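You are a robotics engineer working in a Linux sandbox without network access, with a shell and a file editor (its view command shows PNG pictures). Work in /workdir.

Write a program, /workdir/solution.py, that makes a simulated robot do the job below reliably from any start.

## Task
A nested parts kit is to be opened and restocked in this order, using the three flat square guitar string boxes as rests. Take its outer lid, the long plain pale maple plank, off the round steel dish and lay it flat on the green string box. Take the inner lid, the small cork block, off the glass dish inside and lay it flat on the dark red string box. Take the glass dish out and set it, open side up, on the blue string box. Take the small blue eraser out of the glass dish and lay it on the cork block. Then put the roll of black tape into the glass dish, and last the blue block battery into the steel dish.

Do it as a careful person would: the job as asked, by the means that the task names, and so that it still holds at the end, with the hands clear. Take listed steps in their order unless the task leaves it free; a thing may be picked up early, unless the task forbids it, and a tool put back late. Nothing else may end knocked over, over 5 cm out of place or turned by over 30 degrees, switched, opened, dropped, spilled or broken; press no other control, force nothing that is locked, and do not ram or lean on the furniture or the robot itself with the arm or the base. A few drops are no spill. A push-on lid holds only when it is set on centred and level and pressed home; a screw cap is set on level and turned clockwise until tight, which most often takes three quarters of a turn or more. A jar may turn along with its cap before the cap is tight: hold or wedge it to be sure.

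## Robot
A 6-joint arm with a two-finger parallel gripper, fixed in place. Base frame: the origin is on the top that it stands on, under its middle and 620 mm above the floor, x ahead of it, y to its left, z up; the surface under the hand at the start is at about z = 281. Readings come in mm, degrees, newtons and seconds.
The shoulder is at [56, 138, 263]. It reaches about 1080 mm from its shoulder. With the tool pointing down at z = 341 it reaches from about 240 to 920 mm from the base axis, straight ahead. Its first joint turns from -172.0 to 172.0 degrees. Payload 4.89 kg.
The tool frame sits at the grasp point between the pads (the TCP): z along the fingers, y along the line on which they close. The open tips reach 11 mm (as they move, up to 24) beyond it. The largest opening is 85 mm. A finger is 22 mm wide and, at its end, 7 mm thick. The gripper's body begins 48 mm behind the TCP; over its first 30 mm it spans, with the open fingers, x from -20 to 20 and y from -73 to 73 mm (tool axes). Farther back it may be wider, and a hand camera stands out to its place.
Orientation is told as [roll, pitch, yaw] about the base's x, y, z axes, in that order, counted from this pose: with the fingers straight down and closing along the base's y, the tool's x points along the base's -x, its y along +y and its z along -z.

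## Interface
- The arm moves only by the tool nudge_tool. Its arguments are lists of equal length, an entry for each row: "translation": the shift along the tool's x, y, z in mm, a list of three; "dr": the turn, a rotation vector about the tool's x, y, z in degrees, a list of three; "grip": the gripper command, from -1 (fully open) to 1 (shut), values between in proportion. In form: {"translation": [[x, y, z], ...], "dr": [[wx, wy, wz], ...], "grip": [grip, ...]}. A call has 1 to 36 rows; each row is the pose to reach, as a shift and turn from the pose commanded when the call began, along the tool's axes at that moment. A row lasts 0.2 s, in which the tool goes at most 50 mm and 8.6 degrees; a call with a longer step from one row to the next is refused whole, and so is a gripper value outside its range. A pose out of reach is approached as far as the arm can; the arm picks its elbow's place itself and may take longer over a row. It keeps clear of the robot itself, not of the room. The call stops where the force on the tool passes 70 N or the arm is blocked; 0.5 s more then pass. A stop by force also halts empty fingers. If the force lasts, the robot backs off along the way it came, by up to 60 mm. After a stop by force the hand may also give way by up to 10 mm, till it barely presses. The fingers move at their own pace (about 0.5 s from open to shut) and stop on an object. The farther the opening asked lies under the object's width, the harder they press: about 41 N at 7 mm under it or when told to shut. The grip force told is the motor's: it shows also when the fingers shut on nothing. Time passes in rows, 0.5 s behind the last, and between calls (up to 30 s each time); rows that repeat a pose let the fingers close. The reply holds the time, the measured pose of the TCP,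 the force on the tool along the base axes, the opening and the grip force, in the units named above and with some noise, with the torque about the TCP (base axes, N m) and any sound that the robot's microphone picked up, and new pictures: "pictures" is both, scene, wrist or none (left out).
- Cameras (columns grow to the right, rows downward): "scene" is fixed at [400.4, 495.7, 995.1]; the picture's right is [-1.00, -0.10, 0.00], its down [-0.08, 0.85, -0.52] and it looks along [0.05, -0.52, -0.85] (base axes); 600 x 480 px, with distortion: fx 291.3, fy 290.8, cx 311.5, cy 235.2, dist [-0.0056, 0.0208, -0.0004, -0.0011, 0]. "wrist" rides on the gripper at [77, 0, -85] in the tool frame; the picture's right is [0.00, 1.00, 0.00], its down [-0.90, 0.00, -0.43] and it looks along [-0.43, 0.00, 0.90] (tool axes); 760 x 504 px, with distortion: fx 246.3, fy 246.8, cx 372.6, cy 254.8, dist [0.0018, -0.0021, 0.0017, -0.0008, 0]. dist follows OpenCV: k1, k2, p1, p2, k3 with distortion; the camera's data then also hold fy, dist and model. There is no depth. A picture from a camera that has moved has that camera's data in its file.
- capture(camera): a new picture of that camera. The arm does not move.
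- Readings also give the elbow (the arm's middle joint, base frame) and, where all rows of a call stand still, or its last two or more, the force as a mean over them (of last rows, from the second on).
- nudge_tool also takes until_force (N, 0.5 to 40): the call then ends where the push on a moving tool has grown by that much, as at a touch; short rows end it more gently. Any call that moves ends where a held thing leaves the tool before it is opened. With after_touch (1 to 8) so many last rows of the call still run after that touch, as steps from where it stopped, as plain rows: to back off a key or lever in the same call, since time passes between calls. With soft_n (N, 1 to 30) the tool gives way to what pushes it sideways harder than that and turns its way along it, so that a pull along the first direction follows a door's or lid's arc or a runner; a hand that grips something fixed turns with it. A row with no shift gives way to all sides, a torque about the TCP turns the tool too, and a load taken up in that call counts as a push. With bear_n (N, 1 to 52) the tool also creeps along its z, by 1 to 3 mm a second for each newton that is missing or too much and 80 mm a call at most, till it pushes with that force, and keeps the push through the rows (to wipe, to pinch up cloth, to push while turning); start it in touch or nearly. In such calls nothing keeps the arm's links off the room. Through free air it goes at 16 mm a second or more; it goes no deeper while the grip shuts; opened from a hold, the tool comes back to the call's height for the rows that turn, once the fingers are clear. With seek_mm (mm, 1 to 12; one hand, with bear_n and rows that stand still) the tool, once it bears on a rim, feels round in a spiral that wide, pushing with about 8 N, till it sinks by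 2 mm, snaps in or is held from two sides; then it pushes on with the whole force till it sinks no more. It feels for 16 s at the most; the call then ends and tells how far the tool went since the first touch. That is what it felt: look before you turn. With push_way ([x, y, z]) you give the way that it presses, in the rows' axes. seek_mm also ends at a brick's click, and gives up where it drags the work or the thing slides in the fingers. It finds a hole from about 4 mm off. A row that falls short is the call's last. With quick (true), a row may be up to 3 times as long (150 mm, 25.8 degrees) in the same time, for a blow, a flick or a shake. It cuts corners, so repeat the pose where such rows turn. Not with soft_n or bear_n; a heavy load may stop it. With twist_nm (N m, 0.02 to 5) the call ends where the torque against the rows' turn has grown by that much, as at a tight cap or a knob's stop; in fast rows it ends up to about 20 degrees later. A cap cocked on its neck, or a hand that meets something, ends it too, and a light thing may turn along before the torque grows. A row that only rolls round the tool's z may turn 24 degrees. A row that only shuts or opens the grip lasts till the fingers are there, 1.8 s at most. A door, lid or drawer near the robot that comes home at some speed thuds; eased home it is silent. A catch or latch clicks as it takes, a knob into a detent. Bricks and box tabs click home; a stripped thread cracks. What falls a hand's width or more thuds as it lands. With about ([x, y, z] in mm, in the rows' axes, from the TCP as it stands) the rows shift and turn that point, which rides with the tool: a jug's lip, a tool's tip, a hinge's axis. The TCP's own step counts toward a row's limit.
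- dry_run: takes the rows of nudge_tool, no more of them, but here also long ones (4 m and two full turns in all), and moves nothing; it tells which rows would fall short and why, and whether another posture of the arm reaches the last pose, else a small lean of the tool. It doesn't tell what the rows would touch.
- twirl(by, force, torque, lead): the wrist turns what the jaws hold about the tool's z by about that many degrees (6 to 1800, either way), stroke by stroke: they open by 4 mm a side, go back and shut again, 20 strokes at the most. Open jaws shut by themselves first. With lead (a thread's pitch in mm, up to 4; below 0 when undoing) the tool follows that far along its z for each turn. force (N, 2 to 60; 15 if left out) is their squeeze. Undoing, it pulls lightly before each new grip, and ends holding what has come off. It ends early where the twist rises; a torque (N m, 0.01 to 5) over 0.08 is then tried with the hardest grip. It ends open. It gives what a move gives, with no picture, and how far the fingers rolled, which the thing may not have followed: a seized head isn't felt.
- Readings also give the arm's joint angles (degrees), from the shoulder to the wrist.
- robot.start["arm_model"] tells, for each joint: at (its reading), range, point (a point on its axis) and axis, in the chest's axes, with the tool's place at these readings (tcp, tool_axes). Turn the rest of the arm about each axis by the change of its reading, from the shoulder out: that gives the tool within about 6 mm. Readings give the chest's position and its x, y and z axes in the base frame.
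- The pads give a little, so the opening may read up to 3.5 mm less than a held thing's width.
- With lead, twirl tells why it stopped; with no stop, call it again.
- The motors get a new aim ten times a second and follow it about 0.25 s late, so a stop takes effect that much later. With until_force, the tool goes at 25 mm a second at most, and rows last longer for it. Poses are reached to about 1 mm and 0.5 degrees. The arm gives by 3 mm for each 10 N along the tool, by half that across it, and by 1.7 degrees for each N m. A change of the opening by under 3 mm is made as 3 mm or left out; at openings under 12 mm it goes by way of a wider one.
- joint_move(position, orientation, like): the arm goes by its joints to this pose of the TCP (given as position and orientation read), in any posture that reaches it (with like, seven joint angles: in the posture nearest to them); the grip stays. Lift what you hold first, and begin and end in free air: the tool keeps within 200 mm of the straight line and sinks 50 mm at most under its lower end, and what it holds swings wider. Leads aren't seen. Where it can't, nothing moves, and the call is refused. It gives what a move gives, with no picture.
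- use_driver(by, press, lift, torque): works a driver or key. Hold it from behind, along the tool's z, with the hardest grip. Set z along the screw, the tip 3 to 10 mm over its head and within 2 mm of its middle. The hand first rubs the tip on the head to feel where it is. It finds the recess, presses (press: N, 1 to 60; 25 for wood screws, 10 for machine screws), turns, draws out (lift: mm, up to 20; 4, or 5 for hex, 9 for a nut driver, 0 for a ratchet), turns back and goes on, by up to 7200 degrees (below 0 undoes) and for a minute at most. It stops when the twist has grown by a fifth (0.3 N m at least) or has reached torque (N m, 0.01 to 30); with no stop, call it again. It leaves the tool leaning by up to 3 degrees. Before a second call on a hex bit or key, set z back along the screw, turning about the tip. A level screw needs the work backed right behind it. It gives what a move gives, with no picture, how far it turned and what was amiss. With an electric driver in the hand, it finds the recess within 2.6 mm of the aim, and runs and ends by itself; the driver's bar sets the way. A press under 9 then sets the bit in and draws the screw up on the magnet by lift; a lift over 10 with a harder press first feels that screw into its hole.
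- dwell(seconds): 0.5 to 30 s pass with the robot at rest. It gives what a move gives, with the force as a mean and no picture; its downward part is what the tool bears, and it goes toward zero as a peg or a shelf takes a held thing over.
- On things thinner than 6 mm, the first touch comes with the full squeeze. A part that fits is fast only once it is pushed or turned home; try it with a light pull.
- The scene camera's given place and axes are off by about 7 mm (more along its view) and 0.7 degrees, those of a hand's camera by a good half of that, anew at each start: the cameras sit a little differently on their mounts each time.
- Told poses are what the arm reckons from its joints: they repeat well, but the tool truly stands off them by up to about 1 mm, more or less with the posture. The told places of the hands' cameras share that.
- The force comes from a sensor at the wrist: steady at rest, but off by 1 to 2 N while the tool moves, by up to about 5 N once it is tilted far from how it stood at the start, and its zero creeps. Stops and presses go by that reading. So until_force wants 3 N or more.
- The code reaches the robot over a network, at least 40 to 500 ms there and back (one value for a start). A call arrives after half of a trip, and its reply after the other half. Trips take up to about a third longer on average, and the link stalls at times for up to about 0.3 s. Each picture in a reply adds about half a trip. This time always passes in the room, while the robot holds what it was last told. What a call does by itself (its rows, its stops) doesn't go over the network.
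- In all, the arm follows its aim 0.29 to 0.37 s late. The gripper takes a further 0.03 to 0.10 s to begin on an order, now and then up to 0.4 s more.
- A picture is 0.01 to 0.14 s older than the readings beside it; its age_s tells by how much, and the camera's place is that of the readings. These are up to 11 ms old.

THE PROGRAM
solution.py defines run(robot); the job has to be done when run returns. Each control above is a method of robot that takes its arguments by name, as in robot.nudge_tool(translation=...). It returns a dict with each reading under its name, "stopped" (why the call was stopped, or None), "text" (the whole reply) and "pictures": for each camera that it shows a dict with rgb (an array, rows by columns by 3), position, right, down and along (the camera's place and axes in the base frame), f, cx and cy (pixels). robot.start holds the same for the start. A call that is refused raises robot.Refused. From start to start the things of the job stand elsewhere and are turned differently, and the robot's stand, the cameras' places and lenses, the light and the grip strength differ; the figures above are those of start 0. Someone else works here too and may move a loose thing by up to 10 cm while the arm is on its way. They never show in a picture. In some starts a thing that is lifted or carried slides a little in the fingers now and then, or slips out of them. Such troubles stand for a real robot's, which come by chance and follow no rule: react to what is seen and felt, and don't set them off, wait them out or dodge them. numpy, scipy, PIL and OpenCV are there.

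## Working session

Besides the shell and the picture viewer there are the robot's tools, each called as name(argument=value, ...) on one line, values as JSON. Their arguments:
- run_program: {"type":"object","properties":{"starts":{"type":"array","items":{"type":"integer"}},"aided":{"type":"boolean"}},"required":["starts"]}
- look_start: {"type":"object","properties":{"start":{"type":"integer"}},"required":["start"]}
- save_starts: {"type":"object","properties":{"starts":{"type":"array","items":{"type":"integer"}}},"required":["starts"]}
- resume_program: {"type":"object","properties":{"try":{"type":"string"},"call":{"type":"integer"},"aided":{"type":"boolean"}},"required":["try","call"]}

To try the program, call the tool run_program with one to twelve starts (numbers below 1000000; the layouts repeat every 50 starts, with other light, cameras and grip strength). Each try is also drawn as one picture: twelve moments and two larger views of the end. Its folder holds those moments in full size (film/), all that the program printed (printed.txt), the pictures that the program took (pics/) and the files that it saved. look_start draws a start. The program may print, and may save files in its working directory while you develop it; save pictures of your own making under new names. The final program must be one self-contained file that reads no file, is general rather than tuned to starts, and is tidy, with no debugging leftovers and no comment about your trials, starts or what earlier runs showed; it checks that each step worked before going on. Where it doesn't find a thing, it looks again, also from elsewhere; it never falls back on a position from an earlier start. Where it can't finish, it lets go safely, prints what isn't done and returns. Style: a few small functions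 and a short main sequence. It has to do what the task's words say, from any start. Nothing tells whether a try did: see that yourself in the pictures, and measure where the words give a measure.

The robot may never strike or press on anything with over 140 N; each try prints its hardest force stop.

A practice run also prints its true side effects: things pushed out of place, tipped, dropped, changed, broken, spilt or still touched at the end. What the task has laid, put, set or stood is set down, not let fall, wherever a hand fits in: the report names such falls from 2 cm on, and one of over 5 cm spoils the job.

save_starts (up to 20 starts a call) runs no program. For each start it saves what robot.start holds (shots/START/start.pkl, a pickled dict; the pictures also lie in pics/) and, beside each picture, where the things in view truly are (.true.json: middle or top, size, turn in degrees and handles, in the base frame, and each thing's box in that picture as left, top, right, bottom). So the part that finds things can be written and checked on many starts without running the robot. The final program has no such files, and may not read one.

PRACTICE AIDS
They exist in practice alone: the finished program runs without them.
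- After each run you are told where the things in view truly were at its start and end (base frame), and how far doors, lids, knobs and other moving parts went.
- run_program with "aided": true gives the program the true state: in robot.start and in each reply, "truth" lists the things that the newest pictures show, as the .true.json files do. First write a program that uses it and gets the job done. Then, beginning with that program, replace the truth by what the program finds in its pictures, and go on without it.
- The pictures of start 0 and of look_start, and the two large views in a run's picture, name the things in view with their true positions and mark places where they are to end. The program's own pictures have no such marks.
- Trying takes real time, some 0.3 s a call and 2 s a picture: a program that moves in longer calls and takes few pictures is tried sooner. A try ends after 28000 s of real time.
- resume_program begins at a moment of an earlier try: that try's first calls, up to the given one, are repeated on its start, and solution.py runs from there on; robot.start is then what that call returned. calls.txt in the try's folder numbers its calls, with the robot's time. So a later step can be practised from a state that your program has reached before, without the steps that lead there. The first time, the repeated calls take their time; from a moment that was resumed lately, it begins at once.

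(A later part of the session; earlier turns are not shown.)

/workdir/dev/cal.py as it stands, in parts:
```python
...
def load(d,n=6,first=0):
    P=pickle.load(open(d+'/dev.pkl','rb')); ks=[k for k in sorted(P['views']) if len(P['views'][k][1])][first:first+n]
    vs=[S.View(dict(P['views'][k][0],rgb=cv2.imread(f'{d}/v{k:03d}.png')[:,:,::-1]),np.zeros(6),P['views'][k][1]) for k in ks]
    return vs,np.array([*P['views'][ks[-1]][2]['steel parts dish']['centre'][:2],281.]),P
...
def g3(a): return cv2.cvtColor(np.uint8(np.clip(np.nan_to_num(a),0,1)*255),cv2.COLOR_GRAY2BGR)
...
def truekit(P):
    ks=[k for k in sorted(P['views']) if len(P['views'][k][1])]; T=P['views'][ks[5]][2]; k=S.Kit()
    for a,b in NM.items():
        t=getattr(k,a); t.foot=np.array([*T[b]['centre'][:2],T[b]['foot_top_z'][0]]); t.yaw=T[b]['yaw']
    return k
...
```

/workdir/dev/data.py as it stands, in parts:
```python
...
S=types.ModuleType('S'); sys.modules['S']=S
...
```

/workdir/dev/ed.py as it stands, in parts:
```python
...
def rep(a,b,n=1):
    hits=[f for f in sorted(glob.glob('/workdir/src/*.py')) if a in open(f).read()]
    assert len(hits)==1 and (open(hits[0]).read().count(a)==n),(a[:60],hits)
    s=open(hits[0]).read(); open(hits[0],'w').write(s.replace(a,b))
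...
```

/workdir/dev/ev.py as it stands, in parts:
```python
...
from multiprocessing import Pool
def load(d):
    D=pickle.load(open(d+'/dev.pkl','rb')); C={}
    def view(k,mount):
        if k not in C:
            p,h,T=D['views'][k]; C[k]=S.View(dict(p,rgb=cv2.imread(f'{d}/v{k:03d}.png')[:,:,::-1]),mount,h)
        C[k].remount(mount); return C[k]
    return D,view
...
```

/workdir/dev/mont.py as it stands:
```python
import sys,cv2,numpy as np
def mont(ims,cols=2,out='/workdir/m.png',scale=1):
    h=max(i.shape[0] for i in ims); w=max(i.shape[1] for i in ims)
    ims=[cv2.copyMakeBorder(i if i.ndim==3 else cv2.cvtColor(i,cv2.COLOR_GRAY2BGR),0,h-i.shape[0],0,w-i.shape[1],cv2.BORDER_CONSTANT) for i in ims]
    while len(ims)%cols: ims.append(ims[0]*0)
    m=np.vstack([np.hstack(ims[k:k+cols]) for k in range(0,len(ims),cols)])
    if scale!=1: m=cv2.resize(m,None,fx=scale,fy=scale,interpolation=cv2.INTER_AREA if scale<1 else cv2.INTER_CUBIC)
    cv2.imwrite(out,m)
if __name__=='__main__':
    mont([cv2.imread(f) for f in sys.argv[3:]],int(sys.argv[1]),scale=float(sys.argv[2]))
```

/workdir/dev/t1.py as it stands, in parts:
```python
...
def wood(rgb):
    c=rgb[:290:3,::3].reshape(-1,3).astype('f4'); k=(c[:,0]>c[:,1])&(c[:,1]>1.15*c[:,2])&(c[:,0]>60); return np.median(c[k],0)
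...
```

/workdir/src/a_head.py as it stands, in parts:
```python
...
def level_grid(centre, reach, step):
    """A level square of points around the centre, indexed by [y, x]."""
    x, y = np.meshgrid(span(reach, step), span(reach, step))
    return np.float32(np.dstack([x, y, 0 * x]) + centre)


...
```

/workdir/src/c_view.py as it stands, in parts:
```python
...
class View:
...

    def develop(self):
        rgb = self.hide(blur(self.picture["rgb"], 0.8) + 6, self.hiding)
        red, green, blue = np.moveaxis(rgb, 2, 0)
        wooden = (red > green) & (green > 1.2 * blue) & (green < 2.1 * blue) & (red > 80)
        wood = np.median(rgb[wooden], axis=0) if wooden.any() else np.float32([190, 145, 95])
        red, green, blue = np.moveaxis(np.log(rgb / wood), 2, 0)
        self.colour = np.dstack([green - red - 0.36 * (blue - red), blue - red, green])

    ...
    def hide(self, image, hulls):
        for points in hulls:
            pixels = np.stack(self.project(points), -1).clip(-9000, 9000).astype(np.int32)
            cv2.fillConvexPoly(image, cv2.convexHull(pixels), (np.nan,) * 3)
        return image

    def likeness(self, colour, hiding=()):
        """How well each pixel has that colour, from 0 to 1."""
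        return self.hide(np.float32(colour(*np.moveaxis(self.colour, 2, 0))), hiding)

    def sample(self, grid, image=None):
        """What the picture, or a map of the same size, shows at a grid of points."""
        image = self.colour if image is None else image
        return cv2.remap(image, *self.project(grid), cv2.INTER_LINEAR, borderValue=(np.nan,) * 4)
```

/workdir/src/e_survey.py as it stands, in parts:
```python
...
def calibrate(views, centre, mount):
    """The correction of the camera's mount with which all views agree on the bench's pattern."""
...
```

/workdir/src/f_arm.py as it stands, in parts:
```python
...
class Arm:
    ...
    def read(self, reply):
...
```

View /workdir/m.png

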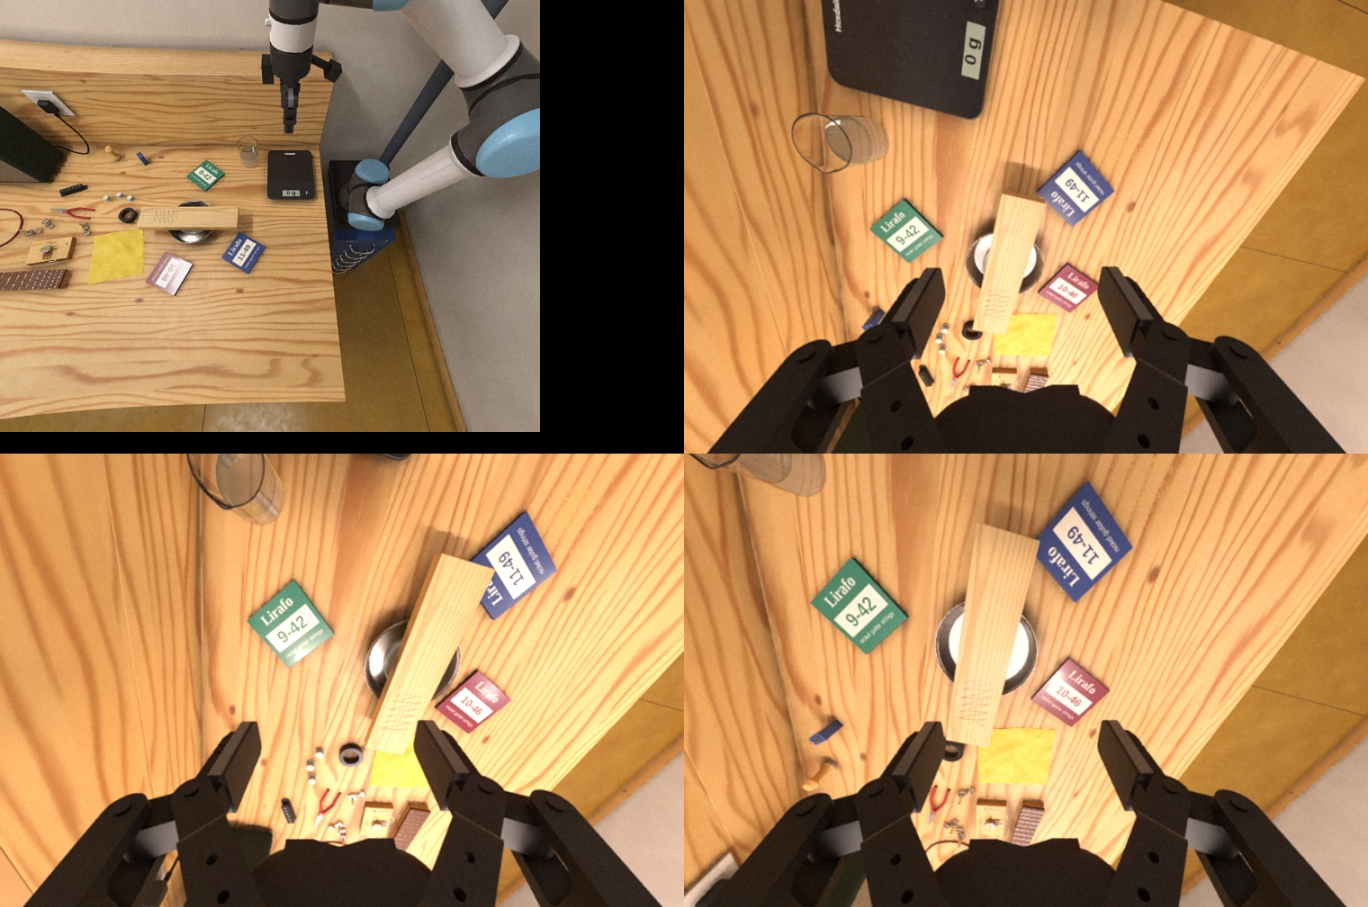

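```bash
cd /workdir/dev && cat data.py; cat > t12.py <<'E'
from cal import *
d='/workdir/runs/'+(sys.argv[1] if len(sys.argv)>1 else '018_start14')
vs,c,P=load(d); m=S.calibrate(vs,c,np.zeros(6)); print(m)
k=truekit(P); ims=[]
for v in vs:
    rgb=v.picture['rgb']; ok=np.isfinite(v.colour[...,0]); print('sat',[(rgb[...,i][ok]>=252).mean().round(2) for i in range(3)], np.median(rgb[ok],0))
    g=S.level_grid(k.plank.top,220,1.5)
    ims+=[np.uint8(np.nan_to_num(v.sample(g,np.float32(rgb[:,:,::-1])))),g3(v.sample(g,v.likeness(S.is_maple))),g3(.5+v.sample(g)[...,0]*5),g3(.5+v.sample(g)[...,1]*1.5)]
mont(ims,4)
E
python3 t12.py
```

```text
import pickle,glob,os,sys,time,numpy as np,cv2,types,warnings
sys.path.insert(0,'/workdir/dev')
from mont import mont
np.set_printoptions(precision=1,suppress=True,linewidth=200)
S=types.ModuleType('S'); sys.modules['S']=S
exec(compile(''.join(open(f).read() for f in sorted(glob.glob('/workdir/src/*.py'))),'sol','exec'),S.__dict__)
def Rof(rep): return S.Rotation.from_euler('xyz',rep['orientation'],degrees=True).as_matrix()@S.FINGERS_DOWN
def survey(d,mount=np.zeros(6)):
    L=pickle.load(open(f'{d}/log.pkl','rb')); T=pickle.load(open(f'{d}/truth.pkl','rb'))
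    return [S.View(x['pictures']['wrist'],mount,[c@Rof(x).T+x['position'] for c in S.hand_outlines(x['gripper_width'])]) for x in L[1:]],T
def show(v): 
    im=v.picture['rgb'][:,:,::-1].copy(); k=np.isnan(v.colour[...,0]); im[k]=im[k]//2+np.uint8([100,0,0]); return im
[-0.6 -0.1 -1.4 -0.3  0.1  0.3]
sat [np.float64(0.2), np.float64(0.01), np.float64(0.0)] [219. 154.  92.]
sat [np.float64(0.22), np.float64(0.01), np.float64(0.0)] [213. 151.  91.]
sat [np.float64(0.4), np.float64(0.02), np.float64(0.0)] [244. 175. 108.]
sat [np.float64(0.38), np.float64(0.04), np.float64(0.0)] [233. 166. 108.]
sat [np.float64(0.36), np.float64(0.01), np.float64(0.0)] [237. 173. 119.]
sat [np.float64(0.29), np.float64(0.01), np.float64(0.0)] [234. 166. 105.]
```

View /workdir/m.png

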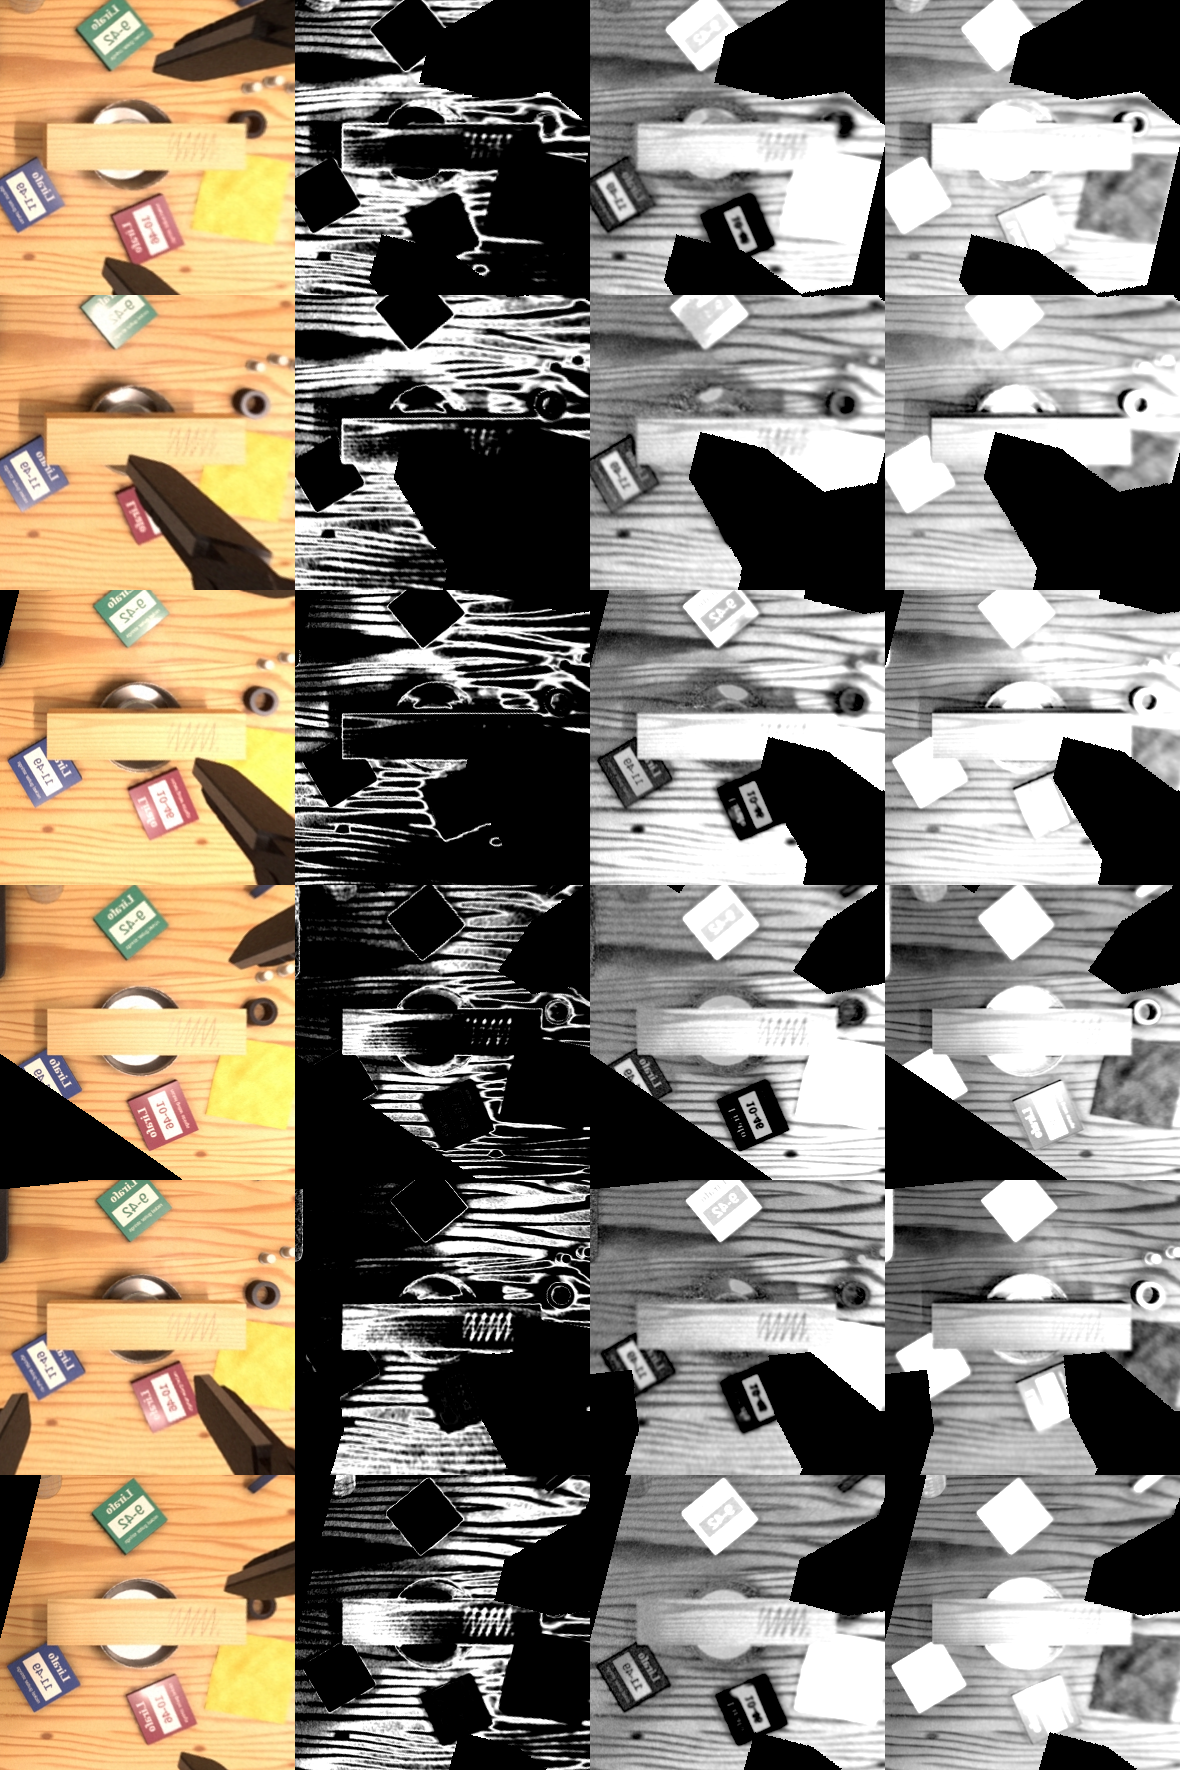

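```bash
cd /workdir/dev && python3 - <<'E'
import cv2,numpy as np,glob
im=cv2.imread('/workdir/runs/018_start14/v007.png')[:,:,::-1]
print(np.bincount(im[...,0].ravel())[235:])
b=cv2.GaussianBlur(np.float32(im),(3,3),.8)
m=(b[...,1]>150)&(b[...,1]<1.75*b[...,2])&(b[...,1]>1.45*b[...,2])
for g in range(150,250,8):
    k=m&(abs(b[...,1]-g)<3)
    if k.sum()>50: print(g,np.percentile(b[...,0][k],[2,50,98]).round(), k.sum())
R=[]
for d in sorted(glob.glob('/workdir/runs/01[0-8]*')):
    fs=sorted(glob.glob(d+'/v*.png'))[1::4]
    if fs: 
        s=np.array([(cv2.imread(f)>=252).mean((0,1)) for f in fs]); R.append((s.mean(0)[2],d[-11:],s.mean(0).round(3),s.max(0).round(2)))
for r in sorted(R)[::-1][:14]: print(r[1:])
R=[]
for f in glob.glob('/workdir/shots/*/pics/*wrist.png'):
    im=cv2.imread(f); R.append(((im[...,2]>=252).mean().round(3),f.split('/')[3],np.median(im[:250].reshape(-1,3),0)))
R.sort(key=lambda r:-r[0])
for r in R[:10]+R[-3:]: print(r)
E
(OMP_NUM_THREADS=1 python3 ev.py - 017 018 > /tmp/ev_before.txt; cat /tmp/ev_before.txt)
```

```text
[ 2352  2155  2098  2037  2003  1932  2016  2154  2168  2401  2612  3121
  3394  3945  4558  5721  7327  9718 13267 16498 90075]
150 [202. 219. 235.] 2114
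158 [212. 227. 244.] 6846
166 [226. 236. 249.] 9742
174 [236. 247. 254.] 10159
182 [246. 253. 255.] 15452
190 [248. 254. 255.] 14076
198 [248. 254. 255.] 13143
206 [248. 254. 255.] 8559
214 [249. 254. 255.] 9174
222 [250. 254. 255.] 11422
230 [250. 255. 255.] 9330
238 [252. 255. 255.] 4404
246 [253. 255. 255.] 901
('018_start14', array([0.   , 0.007, 0.245]), array([0.  , 0.01, 0.3 ]))
('017_start35', array([0.   , 0.002, 0.112]), array([0.  , 0.01, 0.23]))
('017_start31', array([0.006, 0.008, 0.053]), array([0.03, 0.03, 0.19]))
('011_start33', array([0.005, 0.007, 0.052]), array([0.05, 0.05, 0.25]))
('018_start31', array([0.003, 0.004, 0.051]), array([0.02, 0.03, 0.18]))
('017_start10', array([0.004, 0.005, 0.04 ]), array([0.03, 0.03, 0.19]))
('017_start20', array([0.003, 0.006, 0.038]), array([0.02, 0.03, 0.17]))
('017_start50', array([0.003, 0.003, 0.018]), array([0.02, 0.02, 0.06]))
('018_start13', array([0.002, 0.003, 0.017]), array([0.02, 0.02, 0.06]))
('012_start28', array([0.002, 0.003, 0.014]), array([0.01, 0.01, 0.04]))
('012_start12', array([0.003, 0.003, 0.011]), array([0.01, 0.01, 0.06]))
('/011_start0', array([0.005, 0.006, 0.01 ]), array([0.03, 0.03, 0.04]))
('/010_start7', array([0.001, 0.002, 0.01 ]), array([0.01, 0.01, 0.07]))
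('016_start29', array([0.002, 0.002, 0.006]), array([0.02, 0.02, 0.06]))
(np.float64(0.221), '14', array([ 81., 135., 195.]))
(np.float64(0.028), '31', array([ 49.,  97., 140.]))
(np.float64(0.023), '66', array([ 76., 137., 154.]))
(np.float64(0.02), '56', array([ 37., 101., 141.]))
(np.float64(0.017), '10', array([ 82., 133., 171.]))
(np.float64(0.016), '69', array([ 54., 109., 138.]))
(np.float64(0.013), '67', array([ 95., 135., 164.]))
(np.float64(0.01), '33', array([ 82., 121., 156.]))
(np.float64(0.01), '35', array([ 62., 103., 148.]))
(np.float64(0.006), '85', array([ 86., 127., 157.]))
(np.float64(0.0), '73', array([ 79., 121., 156.]))
(np.float64(0.0), '61', array([ 59.,  90., 114.]))
(np.float64(0.0), '1', array([ 64., 109., 142.]))
BAD 017_start10 134 glass dish 1 0.07 [-7.5 39.6  0.7] 0 (84, 84, 24) 0
BAD 017_start34 3 red box 1 0.70 [ 2.4 -6.4  0. ] -1 (100, 100, 9) 0
BAD 017_start35 186 battery 1 0.62 [ 4.   1.1 -0.3] 6 (26, 17, 45) 0
BAD 017_start77 191 battery 1 0.91 [ 3.   0.5 -0.4] 15 (26, 17, 45) 0
BAD /017_start9 172 battery 2 0.76 [-0.2 -0.4  0.7] 14 (26, 17, 45) 0
BAD 018_start13 191 battery 2 0.58 [-0.1  0.5 -0.4] -11 (26, 17, 45) 0
BAD 018_start14 13 maple plank 3 0.17 [ 146.6 -216.1    0. ] -3 (300, 70, 22) 0
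BAD 018_start14 26 maple plank 3 0.25 [-12.4  -1.8   0. ] -0 (300, 70, 22) 0
BAD 018_start14 39 maple plank 3 0.27 [-12.3  -1.8   0. ] -0 (300, 70, 22) 0
BAD 018_start22 151 tape 1 0.69 [ 4.3  1.1 -0.1] 0 (50, 50, 17) 0
BAD 018_start24 209 battery 2 0.55 [ 1.5 -0.7 -0.8] -16 (26, 17, 45) 0
BAD 018_start31 204 battery 1 0.78 [ 1.2  0.6 -0.4] 11 (26, 17, 45) 0
battery      1 n19  score min 0.54 (018_start22 176) med 0.87  err mean 1.8 max 2.9 yaw 9.0  t 0.3 FP 0.00
battery      2 n41  score min 0.51 (/017_start2 193) med 0.67  err mean 1.2 max 3.1 yaw 10.0  t 1.3 FP 0.00
battery      3 n23  score min 0.39 (017_start15 48) med 0.54  err mean 1.3 max 3.6 yaw 9.9  t 4.0 FP 0.00
blue box     1 n22  score min 1.22 (017_start15 111) med 1.25  err mean 0.8 max 1.6 yaw 0.6  t 0.1 FP 0.00
blue box     2 n44  score min 1.00 (017_start35 215) med 1.14  err mean 0.7 max 1.9 yaw 0.6  t 0.1 FP 0.00
blue box     3 n23  score min 0.58 (017_start50 48) med 0.72  err mean 1.2 max 2.2 yaw 0.8  t 1.0 FP 0.00
cork block   1 n45  score min 0.71 (018_start32 81) med 1.00  err mean 1.1 max 2.2 yaw 2.0  t 0.1 FP 0.00
cork block   2 n112 score min 0.92 (017_start77 79) med 1.16  err mean 0.9 max 2.2 yaw 2.2  t 0.2 FP 0.00
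eraser       1 n22  score min 1.24 (017_start35 139) med 1.29  err mean 0.9 max 1.9 yaw 1.0  t 0.1 FP 0.00
eraser       2 n66  score min 1.06 (018_start32 125) med 1.35  err mean 0.7 max 2.1 yaw 1.6  t 0.3 FP 0.00
glass dish   1 n69  score min 0.07 (017_start10 104) med 0.18  err mean 1.1 max 3.8 yaw 0.0  t 0.0 FP 0.00
glass dish   2 n137 score min 0.23 (018_start31 130) med 0.36  err mean 0.8 max 1.9 yaw 0.0  t 0.0 FP 0.00
green box    1 n23  score min 0.53 (017_start50 89) med 1.11  err mean 1.1 max 2.0 yaw 1.3  t 0.1 FP 0.00
green box    2 n84  score min 0.71 (018_start13 195) med 0.89  err mean 0.8 max 2.2 yaw 0.8  t 0.1 FP 0.00
green box    3 n23  score min 0.85 (017_start35 48) med 0.96  err mean 1.0 max 2.0 yaw 0.7  t 1.0 FP 0.00
maple plank  1 n23  score min 0.81 (018_start30 58) med 0.86  err mean 1.1 max 2.1 yaw 0.3  t 0.3 FP 0.00
maple plank  2 n74  score min 0.63 (018_start21 195) med 0.80  err mean 0.9 max 2.2 yaw 0.5  t 0.4 FP 0.00
maple plank  3 n46  score min 0.61 (017_start35 13) med 0.78  err mean 0.8 max 2.0 yaw 0.3  t 0.9 FP 0.00
red box      1 n24  score min 0.72 (/017_start2 3) med 1.27  err mean 0.8 max 1.8 yaw 2.3  t 0.1 FP 0.00
red box      2 n45  score min 1.16 (017_start77 98) med 1.27  err mean 0.8 max 1.9 yaw 0.7  t 0.1 FP 0.00
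red box      3 n23  score min 0.76 (/017_start2 50) med 0.87  err mean 1.0 max 2.5 yaw 1.1  t 1.1 FP 0.00
steel dish   1 n22  score min 0.78 (017_start34 184) med 1.05  err mean 1.1 max 2.5 yaw 0.0  t 0.0 FP 0.00
steel dish   2 n22  score min 1.01 (017_start34 194) med 1.15  err mean 0.7 max 1.2 yaw 0.0  t 0.1 FP 0.00
steel dish   3 n23  score min 0.46 (017_start35 48) med 0.62  err mean 1.6 max 2.4 yaw 0.0  t 0.5 FP 0.00
tape         1 n27  score min 0.55 (017_start51 224) med 0.77  err mean 1.5 max 2.7 yaw 0.0  t 0.1 FP 0.00
tape         2 n72  score min 0.50 (018_start31 196) med 0.59  err mean 0.9 max 2.6 yaw 0.0  t 0.6 FP 0.00
tape         3 n23  score min 0.41 (018_start13 48) med 0.59  err mean 1.1 max 2.6 yaw 0.0  t 1.9 FP 0.00
```

```bash
cd /workdir/dev && cat ed.py && python3 - <<'E'
from ed import *
rep('''        wooden = (red > green) & (green > 1.2 * blue) & (green < 2.1 * blue) & (red > 80)
''','''        clipped = red > 252
        wooden = (red > green) & (abs(green / blue - 1.65) < 0.45) & (red > 80) & ~clipped
''')
rep('''        self.colour = np.dstack([green - red''','''        red = np.where(clipped, np.maximum(red, (green - 0.36 * blue) / 0.64), red)
        self.colour = np.dstack([green - red''')
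rep('''    def develop(self):
''','''    def develop(self):
        """Works out the colours. Where red is overexposed, it is restored as for wood."""
''')
E
python3 - <<'E'
s=open('/workdir/dev/ev.py').read()
s=s.replace("rgb=cv2.imread(f'{d}/v{k:03d}.png')[:,:,::-1]","rgb=expose(cv2.imread(f'{d}/v{k:03d}.png')[:,:,::-1])")
s=s.replace("def load(d):","def expose(im):\n    g=os.environ.get('GAIN')\n    return np.uint8(np.clip(im*np.float32(eval(g)),0,255)) if g else im\ndef load(d):")
open('/workdir/dev/ev.py','w').write(s)
E
python3 t12.py; OMP_NUM_THREADS=1 python3 ev.py - 018_start14 017_start35 017_start31 018_start31 017_start10 017_start20
```

```text
import glob
def rep(a,b,n=1):
    hits=[f for f in sorted(glob.glob('/workdir/src/*.py')) if a in open(f).read()]
    assert len(hits)==1 and (open(hits[0]).read().count(a)==n),(a[:60],hits)
    s=open(hits[0]).read(); open(hits[0],'w').write(s.replace(a,b))
def fn(name,new):
    """replace a top-level function"""
    import re
    for f in sorted(glob.glob('/workdir/src/*.py')):
        s=open(f).read(); m=re.search(r'^def %s\(.*?(?=\n\n\n|\n\Z)'%name,s,re.S|re.M)
        if m: open(f,'w').write(s[:m.start()]+(new.strip('\n')+s[m.end():] if new else s[m.end()+3:])); return
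    raise KeyError(name)
[-0.5 -0.2 -1.4 -0.3  0.1  0.3]
sat [np.float64(0.21), np.float64(0.01), np.float64(0.0)] [219. 154.  92.]
sat [np.float64(0.22), np.float64(0.01), np.float64(0.0)] [213. 151.  91.]
sat [np.float64(0.4), np.float64(0.02), np.float64(0.0)] [244. 175. 108.]
sat [np.float64(0.38), np.float64(0.04), np.float64(0.0)] [233. 166. 108.]
sat [np.float64(0.36), np.float64(0.01), np.float64(0.0)] [236. 173. 119.]
sat [np.float64(0.29), np.float64(0.01), np.float64(0.0)] [234. 166. 105.]
BAD 017_start10 104 glass dish 1 0.07 [ 88.8  69.8 -13.3] 0 (84, 84, 24) 0
BAD 017_start10 128 glass dish 1 0.08 [ 88.5  71.8 -13.3] 0 (84, 84, 24) 0
BAD 017_start10 134 glass dish 1 0.06 [-78.7 102.9 -13.3] 0 (84, 84, 24) 0
BAD 017_start31 128 glass dish 1 0.10 [ 79.8 119.3 -14.4] 0 (84, 84, 24) 0
BAD 017_start35 186 battery 1 0.58 [ 4.2  0.9 -0.3] 6 (26, 17, 45) 0
BAD 018_start31 204 battery 1 0.79 [ 1.1  0.7 -0.4] 12 (26, 17, 45) 0
battery      1 n2   score min 0.94 (017_start20 174) med 0.94  err mean 1.5 max 1.6 yaw 7.8  t 0.3 FP 0.00
battery      2 n8   score min 0.55 (017_start10 227) med 0.63  err mean 1.3 max 2.4 yaw 9.4  t 1.3 FP 0.00
battery      3 n5   score min 0.43 (017_start35 48) med 0.54  err mean 1.3 max 3.7 yaw 8.5  t 3.8 FP 0.00
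blue box     1 n4   score min 1.23 (017_start20 111) med 1.24  err mean 0.9 max 1.6 yaw 0.3  t 0.1 FP 0.00
blue box     2 n8   score min 1.00 (017_start35 215) med 1.12  err mean 0.8 max 1.9 yaw 0.6  t 0.1 FP 0.00
blue box     3 n5   score min 0.68 (017_start10 48) med 0.74  err mean 1.2 max 2.2 yaw 1.0  t 1.0 FP 0.00
cork block   1 n9   score min 0.86 (017_start10 81) med 1.02  err mean 1.4 max 2.3 yaw 1.2  t 0.1 FP 0.00
cork block   2 n22  score min 0.92 (017_start35 79) med 1.15  err mean 1.1 max 2.2 yaw 1.0  t 0.2 FP 0.00
eraser       1 n4   score min 1.24 (017_start35 139) med 1.29  err mean 0.8 max 1.9 yaw 1.0  t 0.1 FP 0.00
eraser       2 n12  score min 1.32 (017_start35 157) med 1.36  err mean 0.8 max 1.7 yaw 1.1  t 0.3 FP 0.00
glass dish   1 n26  score min 0.09 (017_start10 110) med 0.16  err mean 1.7 max 2.8 yaw 0.0  t 0.0 FP 0.00
glass dish   2 n43  score min 0.27 (018_start31 130) med 0.34  err mean 1.1 max 1.9 yaw 0.0  t 0.0 FP 0.00
green box    1 n5   score min 0.78 (017_start10 65) med 1.11  err mean 1.0 max 2.0 yaw 0.9  t 0.1 FP 0.00
green box    2 n20  score min 0.74 (017_start10 75) med 1.02  err mean 0.8 max 2.2 yaw 0.6  t 0.1 FP 0.00
green box    3 n5   score min 0.85 (017_start35 48) med 0.96  err mean 0.9 max 1.5 yaw 0.7  t 1.0 FP 0.00
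maple plank  1 n5   score min 0.82 (017_start10 58) med 0.86  err mean 0.8 max 1.4 yaw 0.3  t 0.3 FP 0.00
maple plank  2 n16  score min 0.61 (017_start35 52) med 0.82  err mean 1.1 max 2.8 yaw 0.2  t 0.3 FP 0.00
maple plank  3 n13  score min 0.55 (017_start35 13) med 0.68  err mean 1.2 max 2.4 yaw 0.2  t 0.8 FP 0.00
red box      1 n5   score min 1.13 (017_start20 88) med 1.22  err mean 1.1 max 1.8 yaw 0.5  t 0.1 FP 0.00
red box      2 n9   score min 1.22 (018_start31 229) med 1.33  err mean 0.9 max 1.4 yaw 0.5  t 0.1 FP 0.00
red box      3 n5   score min 0.81 (017_start35 48) med 0.86  err mean 1.2 max 2.4 yaw 0.5  t 1.0 FP 0.00
steel dish   1 n4   score min 0.98 (018_start31 211) med 1.02  err mean 1.5 max 2.2 yaw 0.0  t 0.0 FP 0.00
steel dish   2 n4   score min 1.13 (017_start35 203) med 1.14  err mean 0.7 max 1.3 yaw 0.0  t 0.1 FP 0.00
steel dish   3 n5   score min 0.48 (017_start35 48) med 0.62  err mean 1.6 max 2.1 yaw 0.0  t 0.5 FP 0.00
tape         1 n4   score min 0.60 (017_start10 187) med 0.71  err mean 1.8 max 2.5 yaw 0.0  t 0.1 FP 0.00
tape         2 n12  score min 0.50 (018_start31 196) med 0.57  err mean 0.9 max 2.0 yaw 0.0  t 0.6 FP 0.00
tape         3 n5   score min 0.49 (017_start35 48) med 0.58  err mean 1.0 max 1.8 yaw 0.0  t 1.8 FP 0.00
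```

View /workdir/m.png

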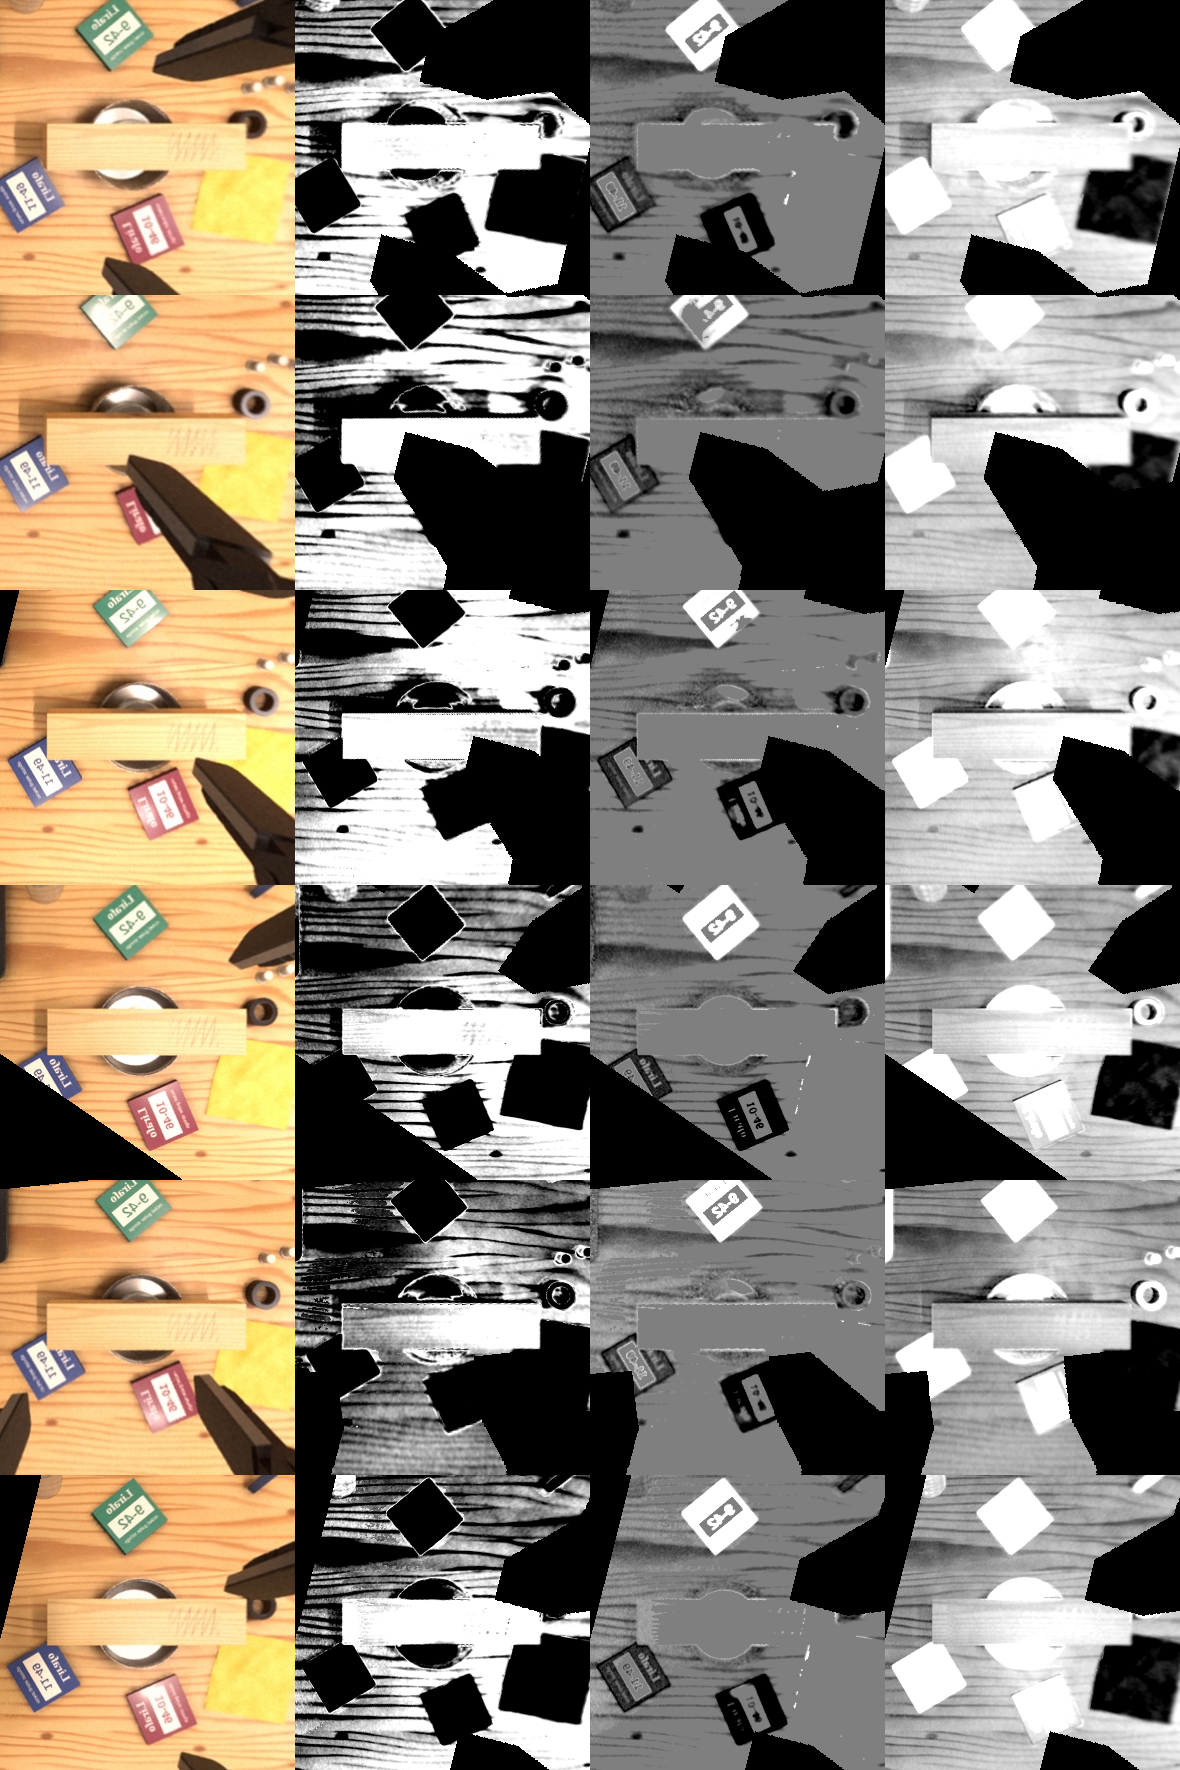

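```bash
cd /workdir/dev && nproc; R="017_start35 018_start31 017_start20 018_start13 017_start50 018_start22"; echo warm; GAIN="(1.22,1.12,1.05)" OMP_NUM_THREADS=1 python3 ev.py - $R | grep -v "battery.*(26"
```

```text
2
warm
BAD 017_start35 81 cork block 1 0.31 [  91.5 -127.4  -38.3] 79 (80, 50, 12) 0
BAD 018_start22 151 tape 1 0.69 [ 4.3  1.1 -0.1] 0 (50, 50, 17) 0
BAD 018_start31 105 cork block 1 0.28 [-100.    65.9  -38.4] 3 (80, 50, 12) 0
battery      1 n5   score min 0.55 (018_start22 176) med 0.82  err mean 1.3 max 1.9 yaw 8.5  t 0.3 FP 0.00
battery      2 n11  score min 0.55 (018_start31 221) med 0.63  err mean 1.2 max 2.1 yaw 8.0  t 1.4 FP 0.00
battery      3 n6   score min 0.43 (017_start35 48) med 0.56  err mean 1.3 max 3.7 yaw 9.9  t 4.1 FP 0.00
blue box     1 n6   score min 1.24 (017_start20 111) med 1.25  err mean 0.8 max 1.6 yaw 0.3  t 0.1 FP 0.00
blue box     2 n12  score min 0.98 (017_start35 215) med 1.14  err mean 0.8 max 1.7 yaw 0.6  t 0.2 FP 0.00
blue box     3 n6   score min 0.60 (017_start50 48) med 0.73  err mean 1.4 max 2.2 yaw 0.4  t 1.0 FP 0.00
cork block   1 n10  score min 0.35 (017_start50 105) med 1.03  err mean 1.2 max 3.3 yaw 5.8  t 0.1 FP 0.00
cork block   2 n30  score min 0.21 (017_start35 219) med 1.08  err mean 1.1 max 2.7 yaw 1.6  t 0.2 FP 0.00
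eraser       1 n6   score min 1.23 (017_start35 139) med 1.28  err mean 0.8 max 1.9 yaw 1.0  t 0.1 FP 0.00
eraser       2 n18  score min 1.31 (017_start35 137) med 1.35  err mean 0.7 max 2.0 yaw 1.5  t 0.3 FP 0.00
glass dish   1 n14  score min 0.09 (018_start31 128) med 0.24  err mean 1.0 max 2.4 yaw 0.0  t 0.0 FP 0.00
glass dish   2 n33  score min 0.23 (018_start31 130) med 0.37  err mean 0.8 max 2.1 yaw 0.0  t 0.0 FP 0.00
green box    1 n6   score min 0.55 (017_start50 89) med 1.13  err mean 1.1 max 1.9 yaw 1.8  t 0.1 FP 0.00
green box    2 n24  score min 0.72 (018_start13 75) med 0.94  err mean 0.9 max 1.8 yaw 0.8  t 0.2 FP 0.00
green box    3 n6   score min 0.87 (017_start35 48) med 0.96  err mean 1.2 max 1.7 yaw 0.7  t 1.0 FP 0.00
maple plank  1 n6   score min 0.62 (017_start50 82) med 0.79  err mean 1.1 max 1.8 yaw 0.4  t 0.3 FP 0.00
maple plank  2 n20  score min 0.33 (017_start35 52) med 0.66  err mean 1.1 max 3.1 yaw 0.5  t 0.4 FP 0.00
maple plank  3 n12  score min 0.44 (017_start35 13) med 0.64  err mean 1.1 max 2.0 yaw 0.2  t 0.9 FP 0.00
red box      1 n6   score min 1.12 (017_start20 88) med 1.27  err mean 0.8 max 1.5 yaw 0.5  t 0.1 FP 0.00
red box      2 n12  score min 1.19 (018_start31 229) med 1.28  err mean 0.9 max 1.4 yaw 0.6  t 0.1 FP 0.00
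red box      3 n6   score min 0.80 (017_start35 48) med 0.86  err mean 1.1 max 2.6 yaw 1.1  t 1.0 FP 0.00
steel dish   1 n6   score min 0.27 (017_start35 193) med 0.97  err mean 1.7 max 3.4 yaw 0.0  t 0.0 FP 0.00
steel dish   2 n6   score min 0.94 (017_start35 203) med 1.14  err mean 0.9 max 1.1 yaw 0.0  t 0.1 FP 0.00
steel dish   3 n6   score min 0.47 (017_start35 48) med 0.64  err mean 1.5 max 2.3 yaw 0.0  t 0.5 FP 0.00
tape         1 n5   score min 0.53 (018_start13 151) med 0.66  err mean 1.5 max 2.6 yaw 0.0  t 0.1 FP 0.00
tape         2 n18  score min 0.53 (018_start31 241) med 0.65  err mean 1.0 max 2.1 yaw 0.0  t 0.6 FP 0.00
tape         3 n6   score min 0.40 (018_start13 48) med 0.50  err mean 1.3 max 2.0 yaw 0.0  t 1.8 FP 0.00
```

```bash
cd /workdir/dev && cp ../src/c_view.py /tmp/c_view_A.py && python3 - <<'E'
from ed import *
rep('''        red = np.where(clipped, np.maximum(red, (green - 0.36 * blue) / 0.64), red)
        self.colour = np.dstack([green - red - 0.36 * (blue - red), blue - red, green])
''','''        greener = green - red - 0.36 * (blue - red)
        self.doubt = (clipped * greener.clip(0))[..., None] * np.float32([1, 1 / 0.64, 0])
        self.colour = np.dstack([greener, blue - red, green]) - self.doubt
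''')
rep('''        return self.hide(np.float32(colour(*np.moveaxis(self.colour, 2, 0))), hiding)
''','''        seen = self.colour + (colour is is_cork) * np.minimum(self.doubt, 0.1)
        return self.hide(np.float32(colour(*np.moveaxis(seen, 2, 0))), hiding)
''')
E
R="017_start35 018_start31 017_start20 018_start13 017_start50 018_start22"; GAIN="(1.22,1.12,1.05)" FP=1 OMP_NUM_THREADS=1 python3 ev.py cork $R
for top in 0.06 0.09 0.12; do sed -i -E "s/ramp\(green \+ 0.3 \* blue, 0.0, [0-9.]+\)/ramp(green + 0.3 * blue, 0.0, $top)/" ../src/b_things.py; echo $top;  GAIN="(1.22,1.12,1.05)" FP=1 OMP_NUM_THREADS=1 python3 ev.py maple $R; FP=1 OMP_NUM_THREADS=1 python3 ev.py maple 017 018; done
```

```text
cork block   1 n12  score min 0.88 (017_start35 81) med 1.14  err mean 1.0 max 2.4 yaw 1.1  t 0.1 FP 0.66
cork block   2 n30  score min 0.92 (017_start35 211) med 1.24  err mean 1.0 max 2.3 yaw 0.9  t 0.2 FP 0.72
0.06
maple plank  1 n6   score min 0.62 (017_start50 82) med 0.79  err mean 1.1 max 1.8 yaw 0.4  t 0.3 FP 0.33
maple plank  2 n20  score min 0.33 (017_start35 52) med 0.66  err mean 1.1 max 3.1 yaw 0.5  t 0.4 FP 0.32
maple plank  3 n12  score min 0.44 (017_start35 13) med 0.64  err mean 1.1 max 2.0 yaw 0.2  t 0.9 FP 0.00
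maple plank  1 n23  score min 0.81 (018_start30 58) med 0.86  err mean 1.1 max 2.1 yaw 0.3  t 0.3 FP 0.36
maple plank  2 n74  score min 0.61 (017_start35 52) med 0.81  err mean 0.9 max 2.8 yaw 0.4  t 0.4 FP 0.29
maple plank  3 n49  score min 0.55 (017_start35 13) med 0.71  err mean 0.9 max 2.4 yaw 0.3  t 0.9 FP 0.00
0.09
maple plank  1 n6   score min 0.50 (017_start50 82) med 0.64  err mean 0.9 max 1.5 yaw 0.5  t 0.3 FP 0.24
maple plank  2 n20  score min 0.21 (017_start35 52) med 0.50  err mean 1.1 max 3.2 yaw 0.5  t 0.4 FP 0.22
maple plank  3 n12  score min 0.37 (017_start35 13) med 0.51  err mean 1.0 max 1.9 yaw 0.3  t 0.9 FP 0.00
maple plank  1 n23  score min 0.64 (017_start35 58) med 0.72  err mean 1.1 max 2.4 yaw 0.4  t 0.3 FP 0.24
maple plank  2 n74  score min 0.41 (017_start35 52) med 0.57  err mean 0.9 max 2.1 yaw 0.5  t 0.4 FP 0.21
maple plank  3 n49  score min 0.42 (017_start35 13) med 0.60  err mean 0.8 max 2.4 yaw 0.3  t 0.9 FP 0.00
0.12
maple plank  1 n6   score min 0.40 (017_start50 82) med 0.49  err mean 0.9 max 1.4 yaw 0.5  t 0.3 FP 0.18
maple plank  2 n20  score min 0.16 (017_start35 52) med 0.38  err mean 1.2 max 3.2 yaw 0.5  t 0.4 FP 0.18
maple plank  3 n12  score min 0.28 (017_start35 13) med 0.39  err mean 1.1 max 2.2 yaw 0.3  t 0.9 FP 0.00
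maple plank  1 n23  score min 0.48 (017_start35 58) med 0.56  err mean 1.2 max 2.5 yaw 0.4  t 0.3 FP 0.18
maple plank  2 n74  score min 0.30 (017_start35 52) med 0.42  err mean 1.0 max 2.2 yaw 0.5  t 0.4 FP 0.16
maple plank  3 n49  score min 0.32 (017_start35 13) med 0.47  err mean 0.8 max 2.4 yaw 0.3  t 0.9 FP 0.00
```

```bash
cd /workdir/dev && sed -i -E "s/ramp\(green \+ 0.3 \* blue, 0.0, [0-9.]+\)/ramp(green + 0.3 * blue, 0.0, 0.06)/" ../src/b_things.py; cp ../src/c_view.py /tmp/c_view_B.py; R="017_start35 018_start31 017_start20 018_start13 017_start50 018_start22"
sed -i 's/np.minimum(self.doubt, 0.1)/np.minimum(self.doubt, 0.028)/' ../src/c_view.py;  GAIN="(1.22,1.12,1.05)" FP=1 OMP_NUM_THREADS=1 python3 ev.py cork $R;  OMP_NUM_THREADS=1 python3 ev.py maple 018_start14
cp /tmp/c_view_A.py ../src/c_view.py; sed -i 's|(green - 0.36 \* blue) / 0.64|(green - 0.36 * blue - 0.024) / 0.64|' ../src/c_view.py;  GAIN="(1.22,1.12,1.05)" FP=1 OMP_NUM_THREADS=1 python3 ev.py cork,maple $R; OMP_NUM_THREADS=1 python3 ev.py maple 018_start14
```

```text
cork block   1 n12  score min 0.74 (017_start35 81) med 1.11  err mean 1.1 max 2.3 yaw 1.1  t 0.1 FP 0.45
cork block   2 n30  score min 0.77 (017_start35 211) med 1.19  err mean 1.0 max 2.3 yaw 0.8  t 0.2 FP 0.50
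maple plank  3 n3   score min 0.62 (018_start14 13) med 0.63  err mean 2.2 max 2.4 yaw 0.2  t 0.7 FP 0.00
cork block   1 n12  score min 0.65 (017_start35 81) med 1.09  err mean 1.1 max 2.3 yaw 1.5  t 0.1 FP 0.38
cork block   2 n30  score min 0.70 (017_start35 211) med 1.17  err mean 1.0 max 2.2 yaw 0.9  t 0.2 FP 0.43
maple plank  1 n6   score min 0.67 (017_start50 82) med 0.82  err mean 0.9 max 1.8 yaw 0.3  t 0.3 FP 0.35
maple plank  2 n20  score min 0.62 (017_start35 52) med 0.85  err mean 1.1 max 3.2 yaw 0.7  t 0.4 FP 0.45
maple plank  3 n12  score min 0.59 (017_start35 13) med 0.72  err mean 0.9 max 1.8 yaw 0.1  t 0.9 FP 0.00
maple plank  3 n3   score min 0.62 (018_start14 13) med 0.63  err mean 2.0 max 2.2 yaw 0.1  t 0.6 FP 0.00
```

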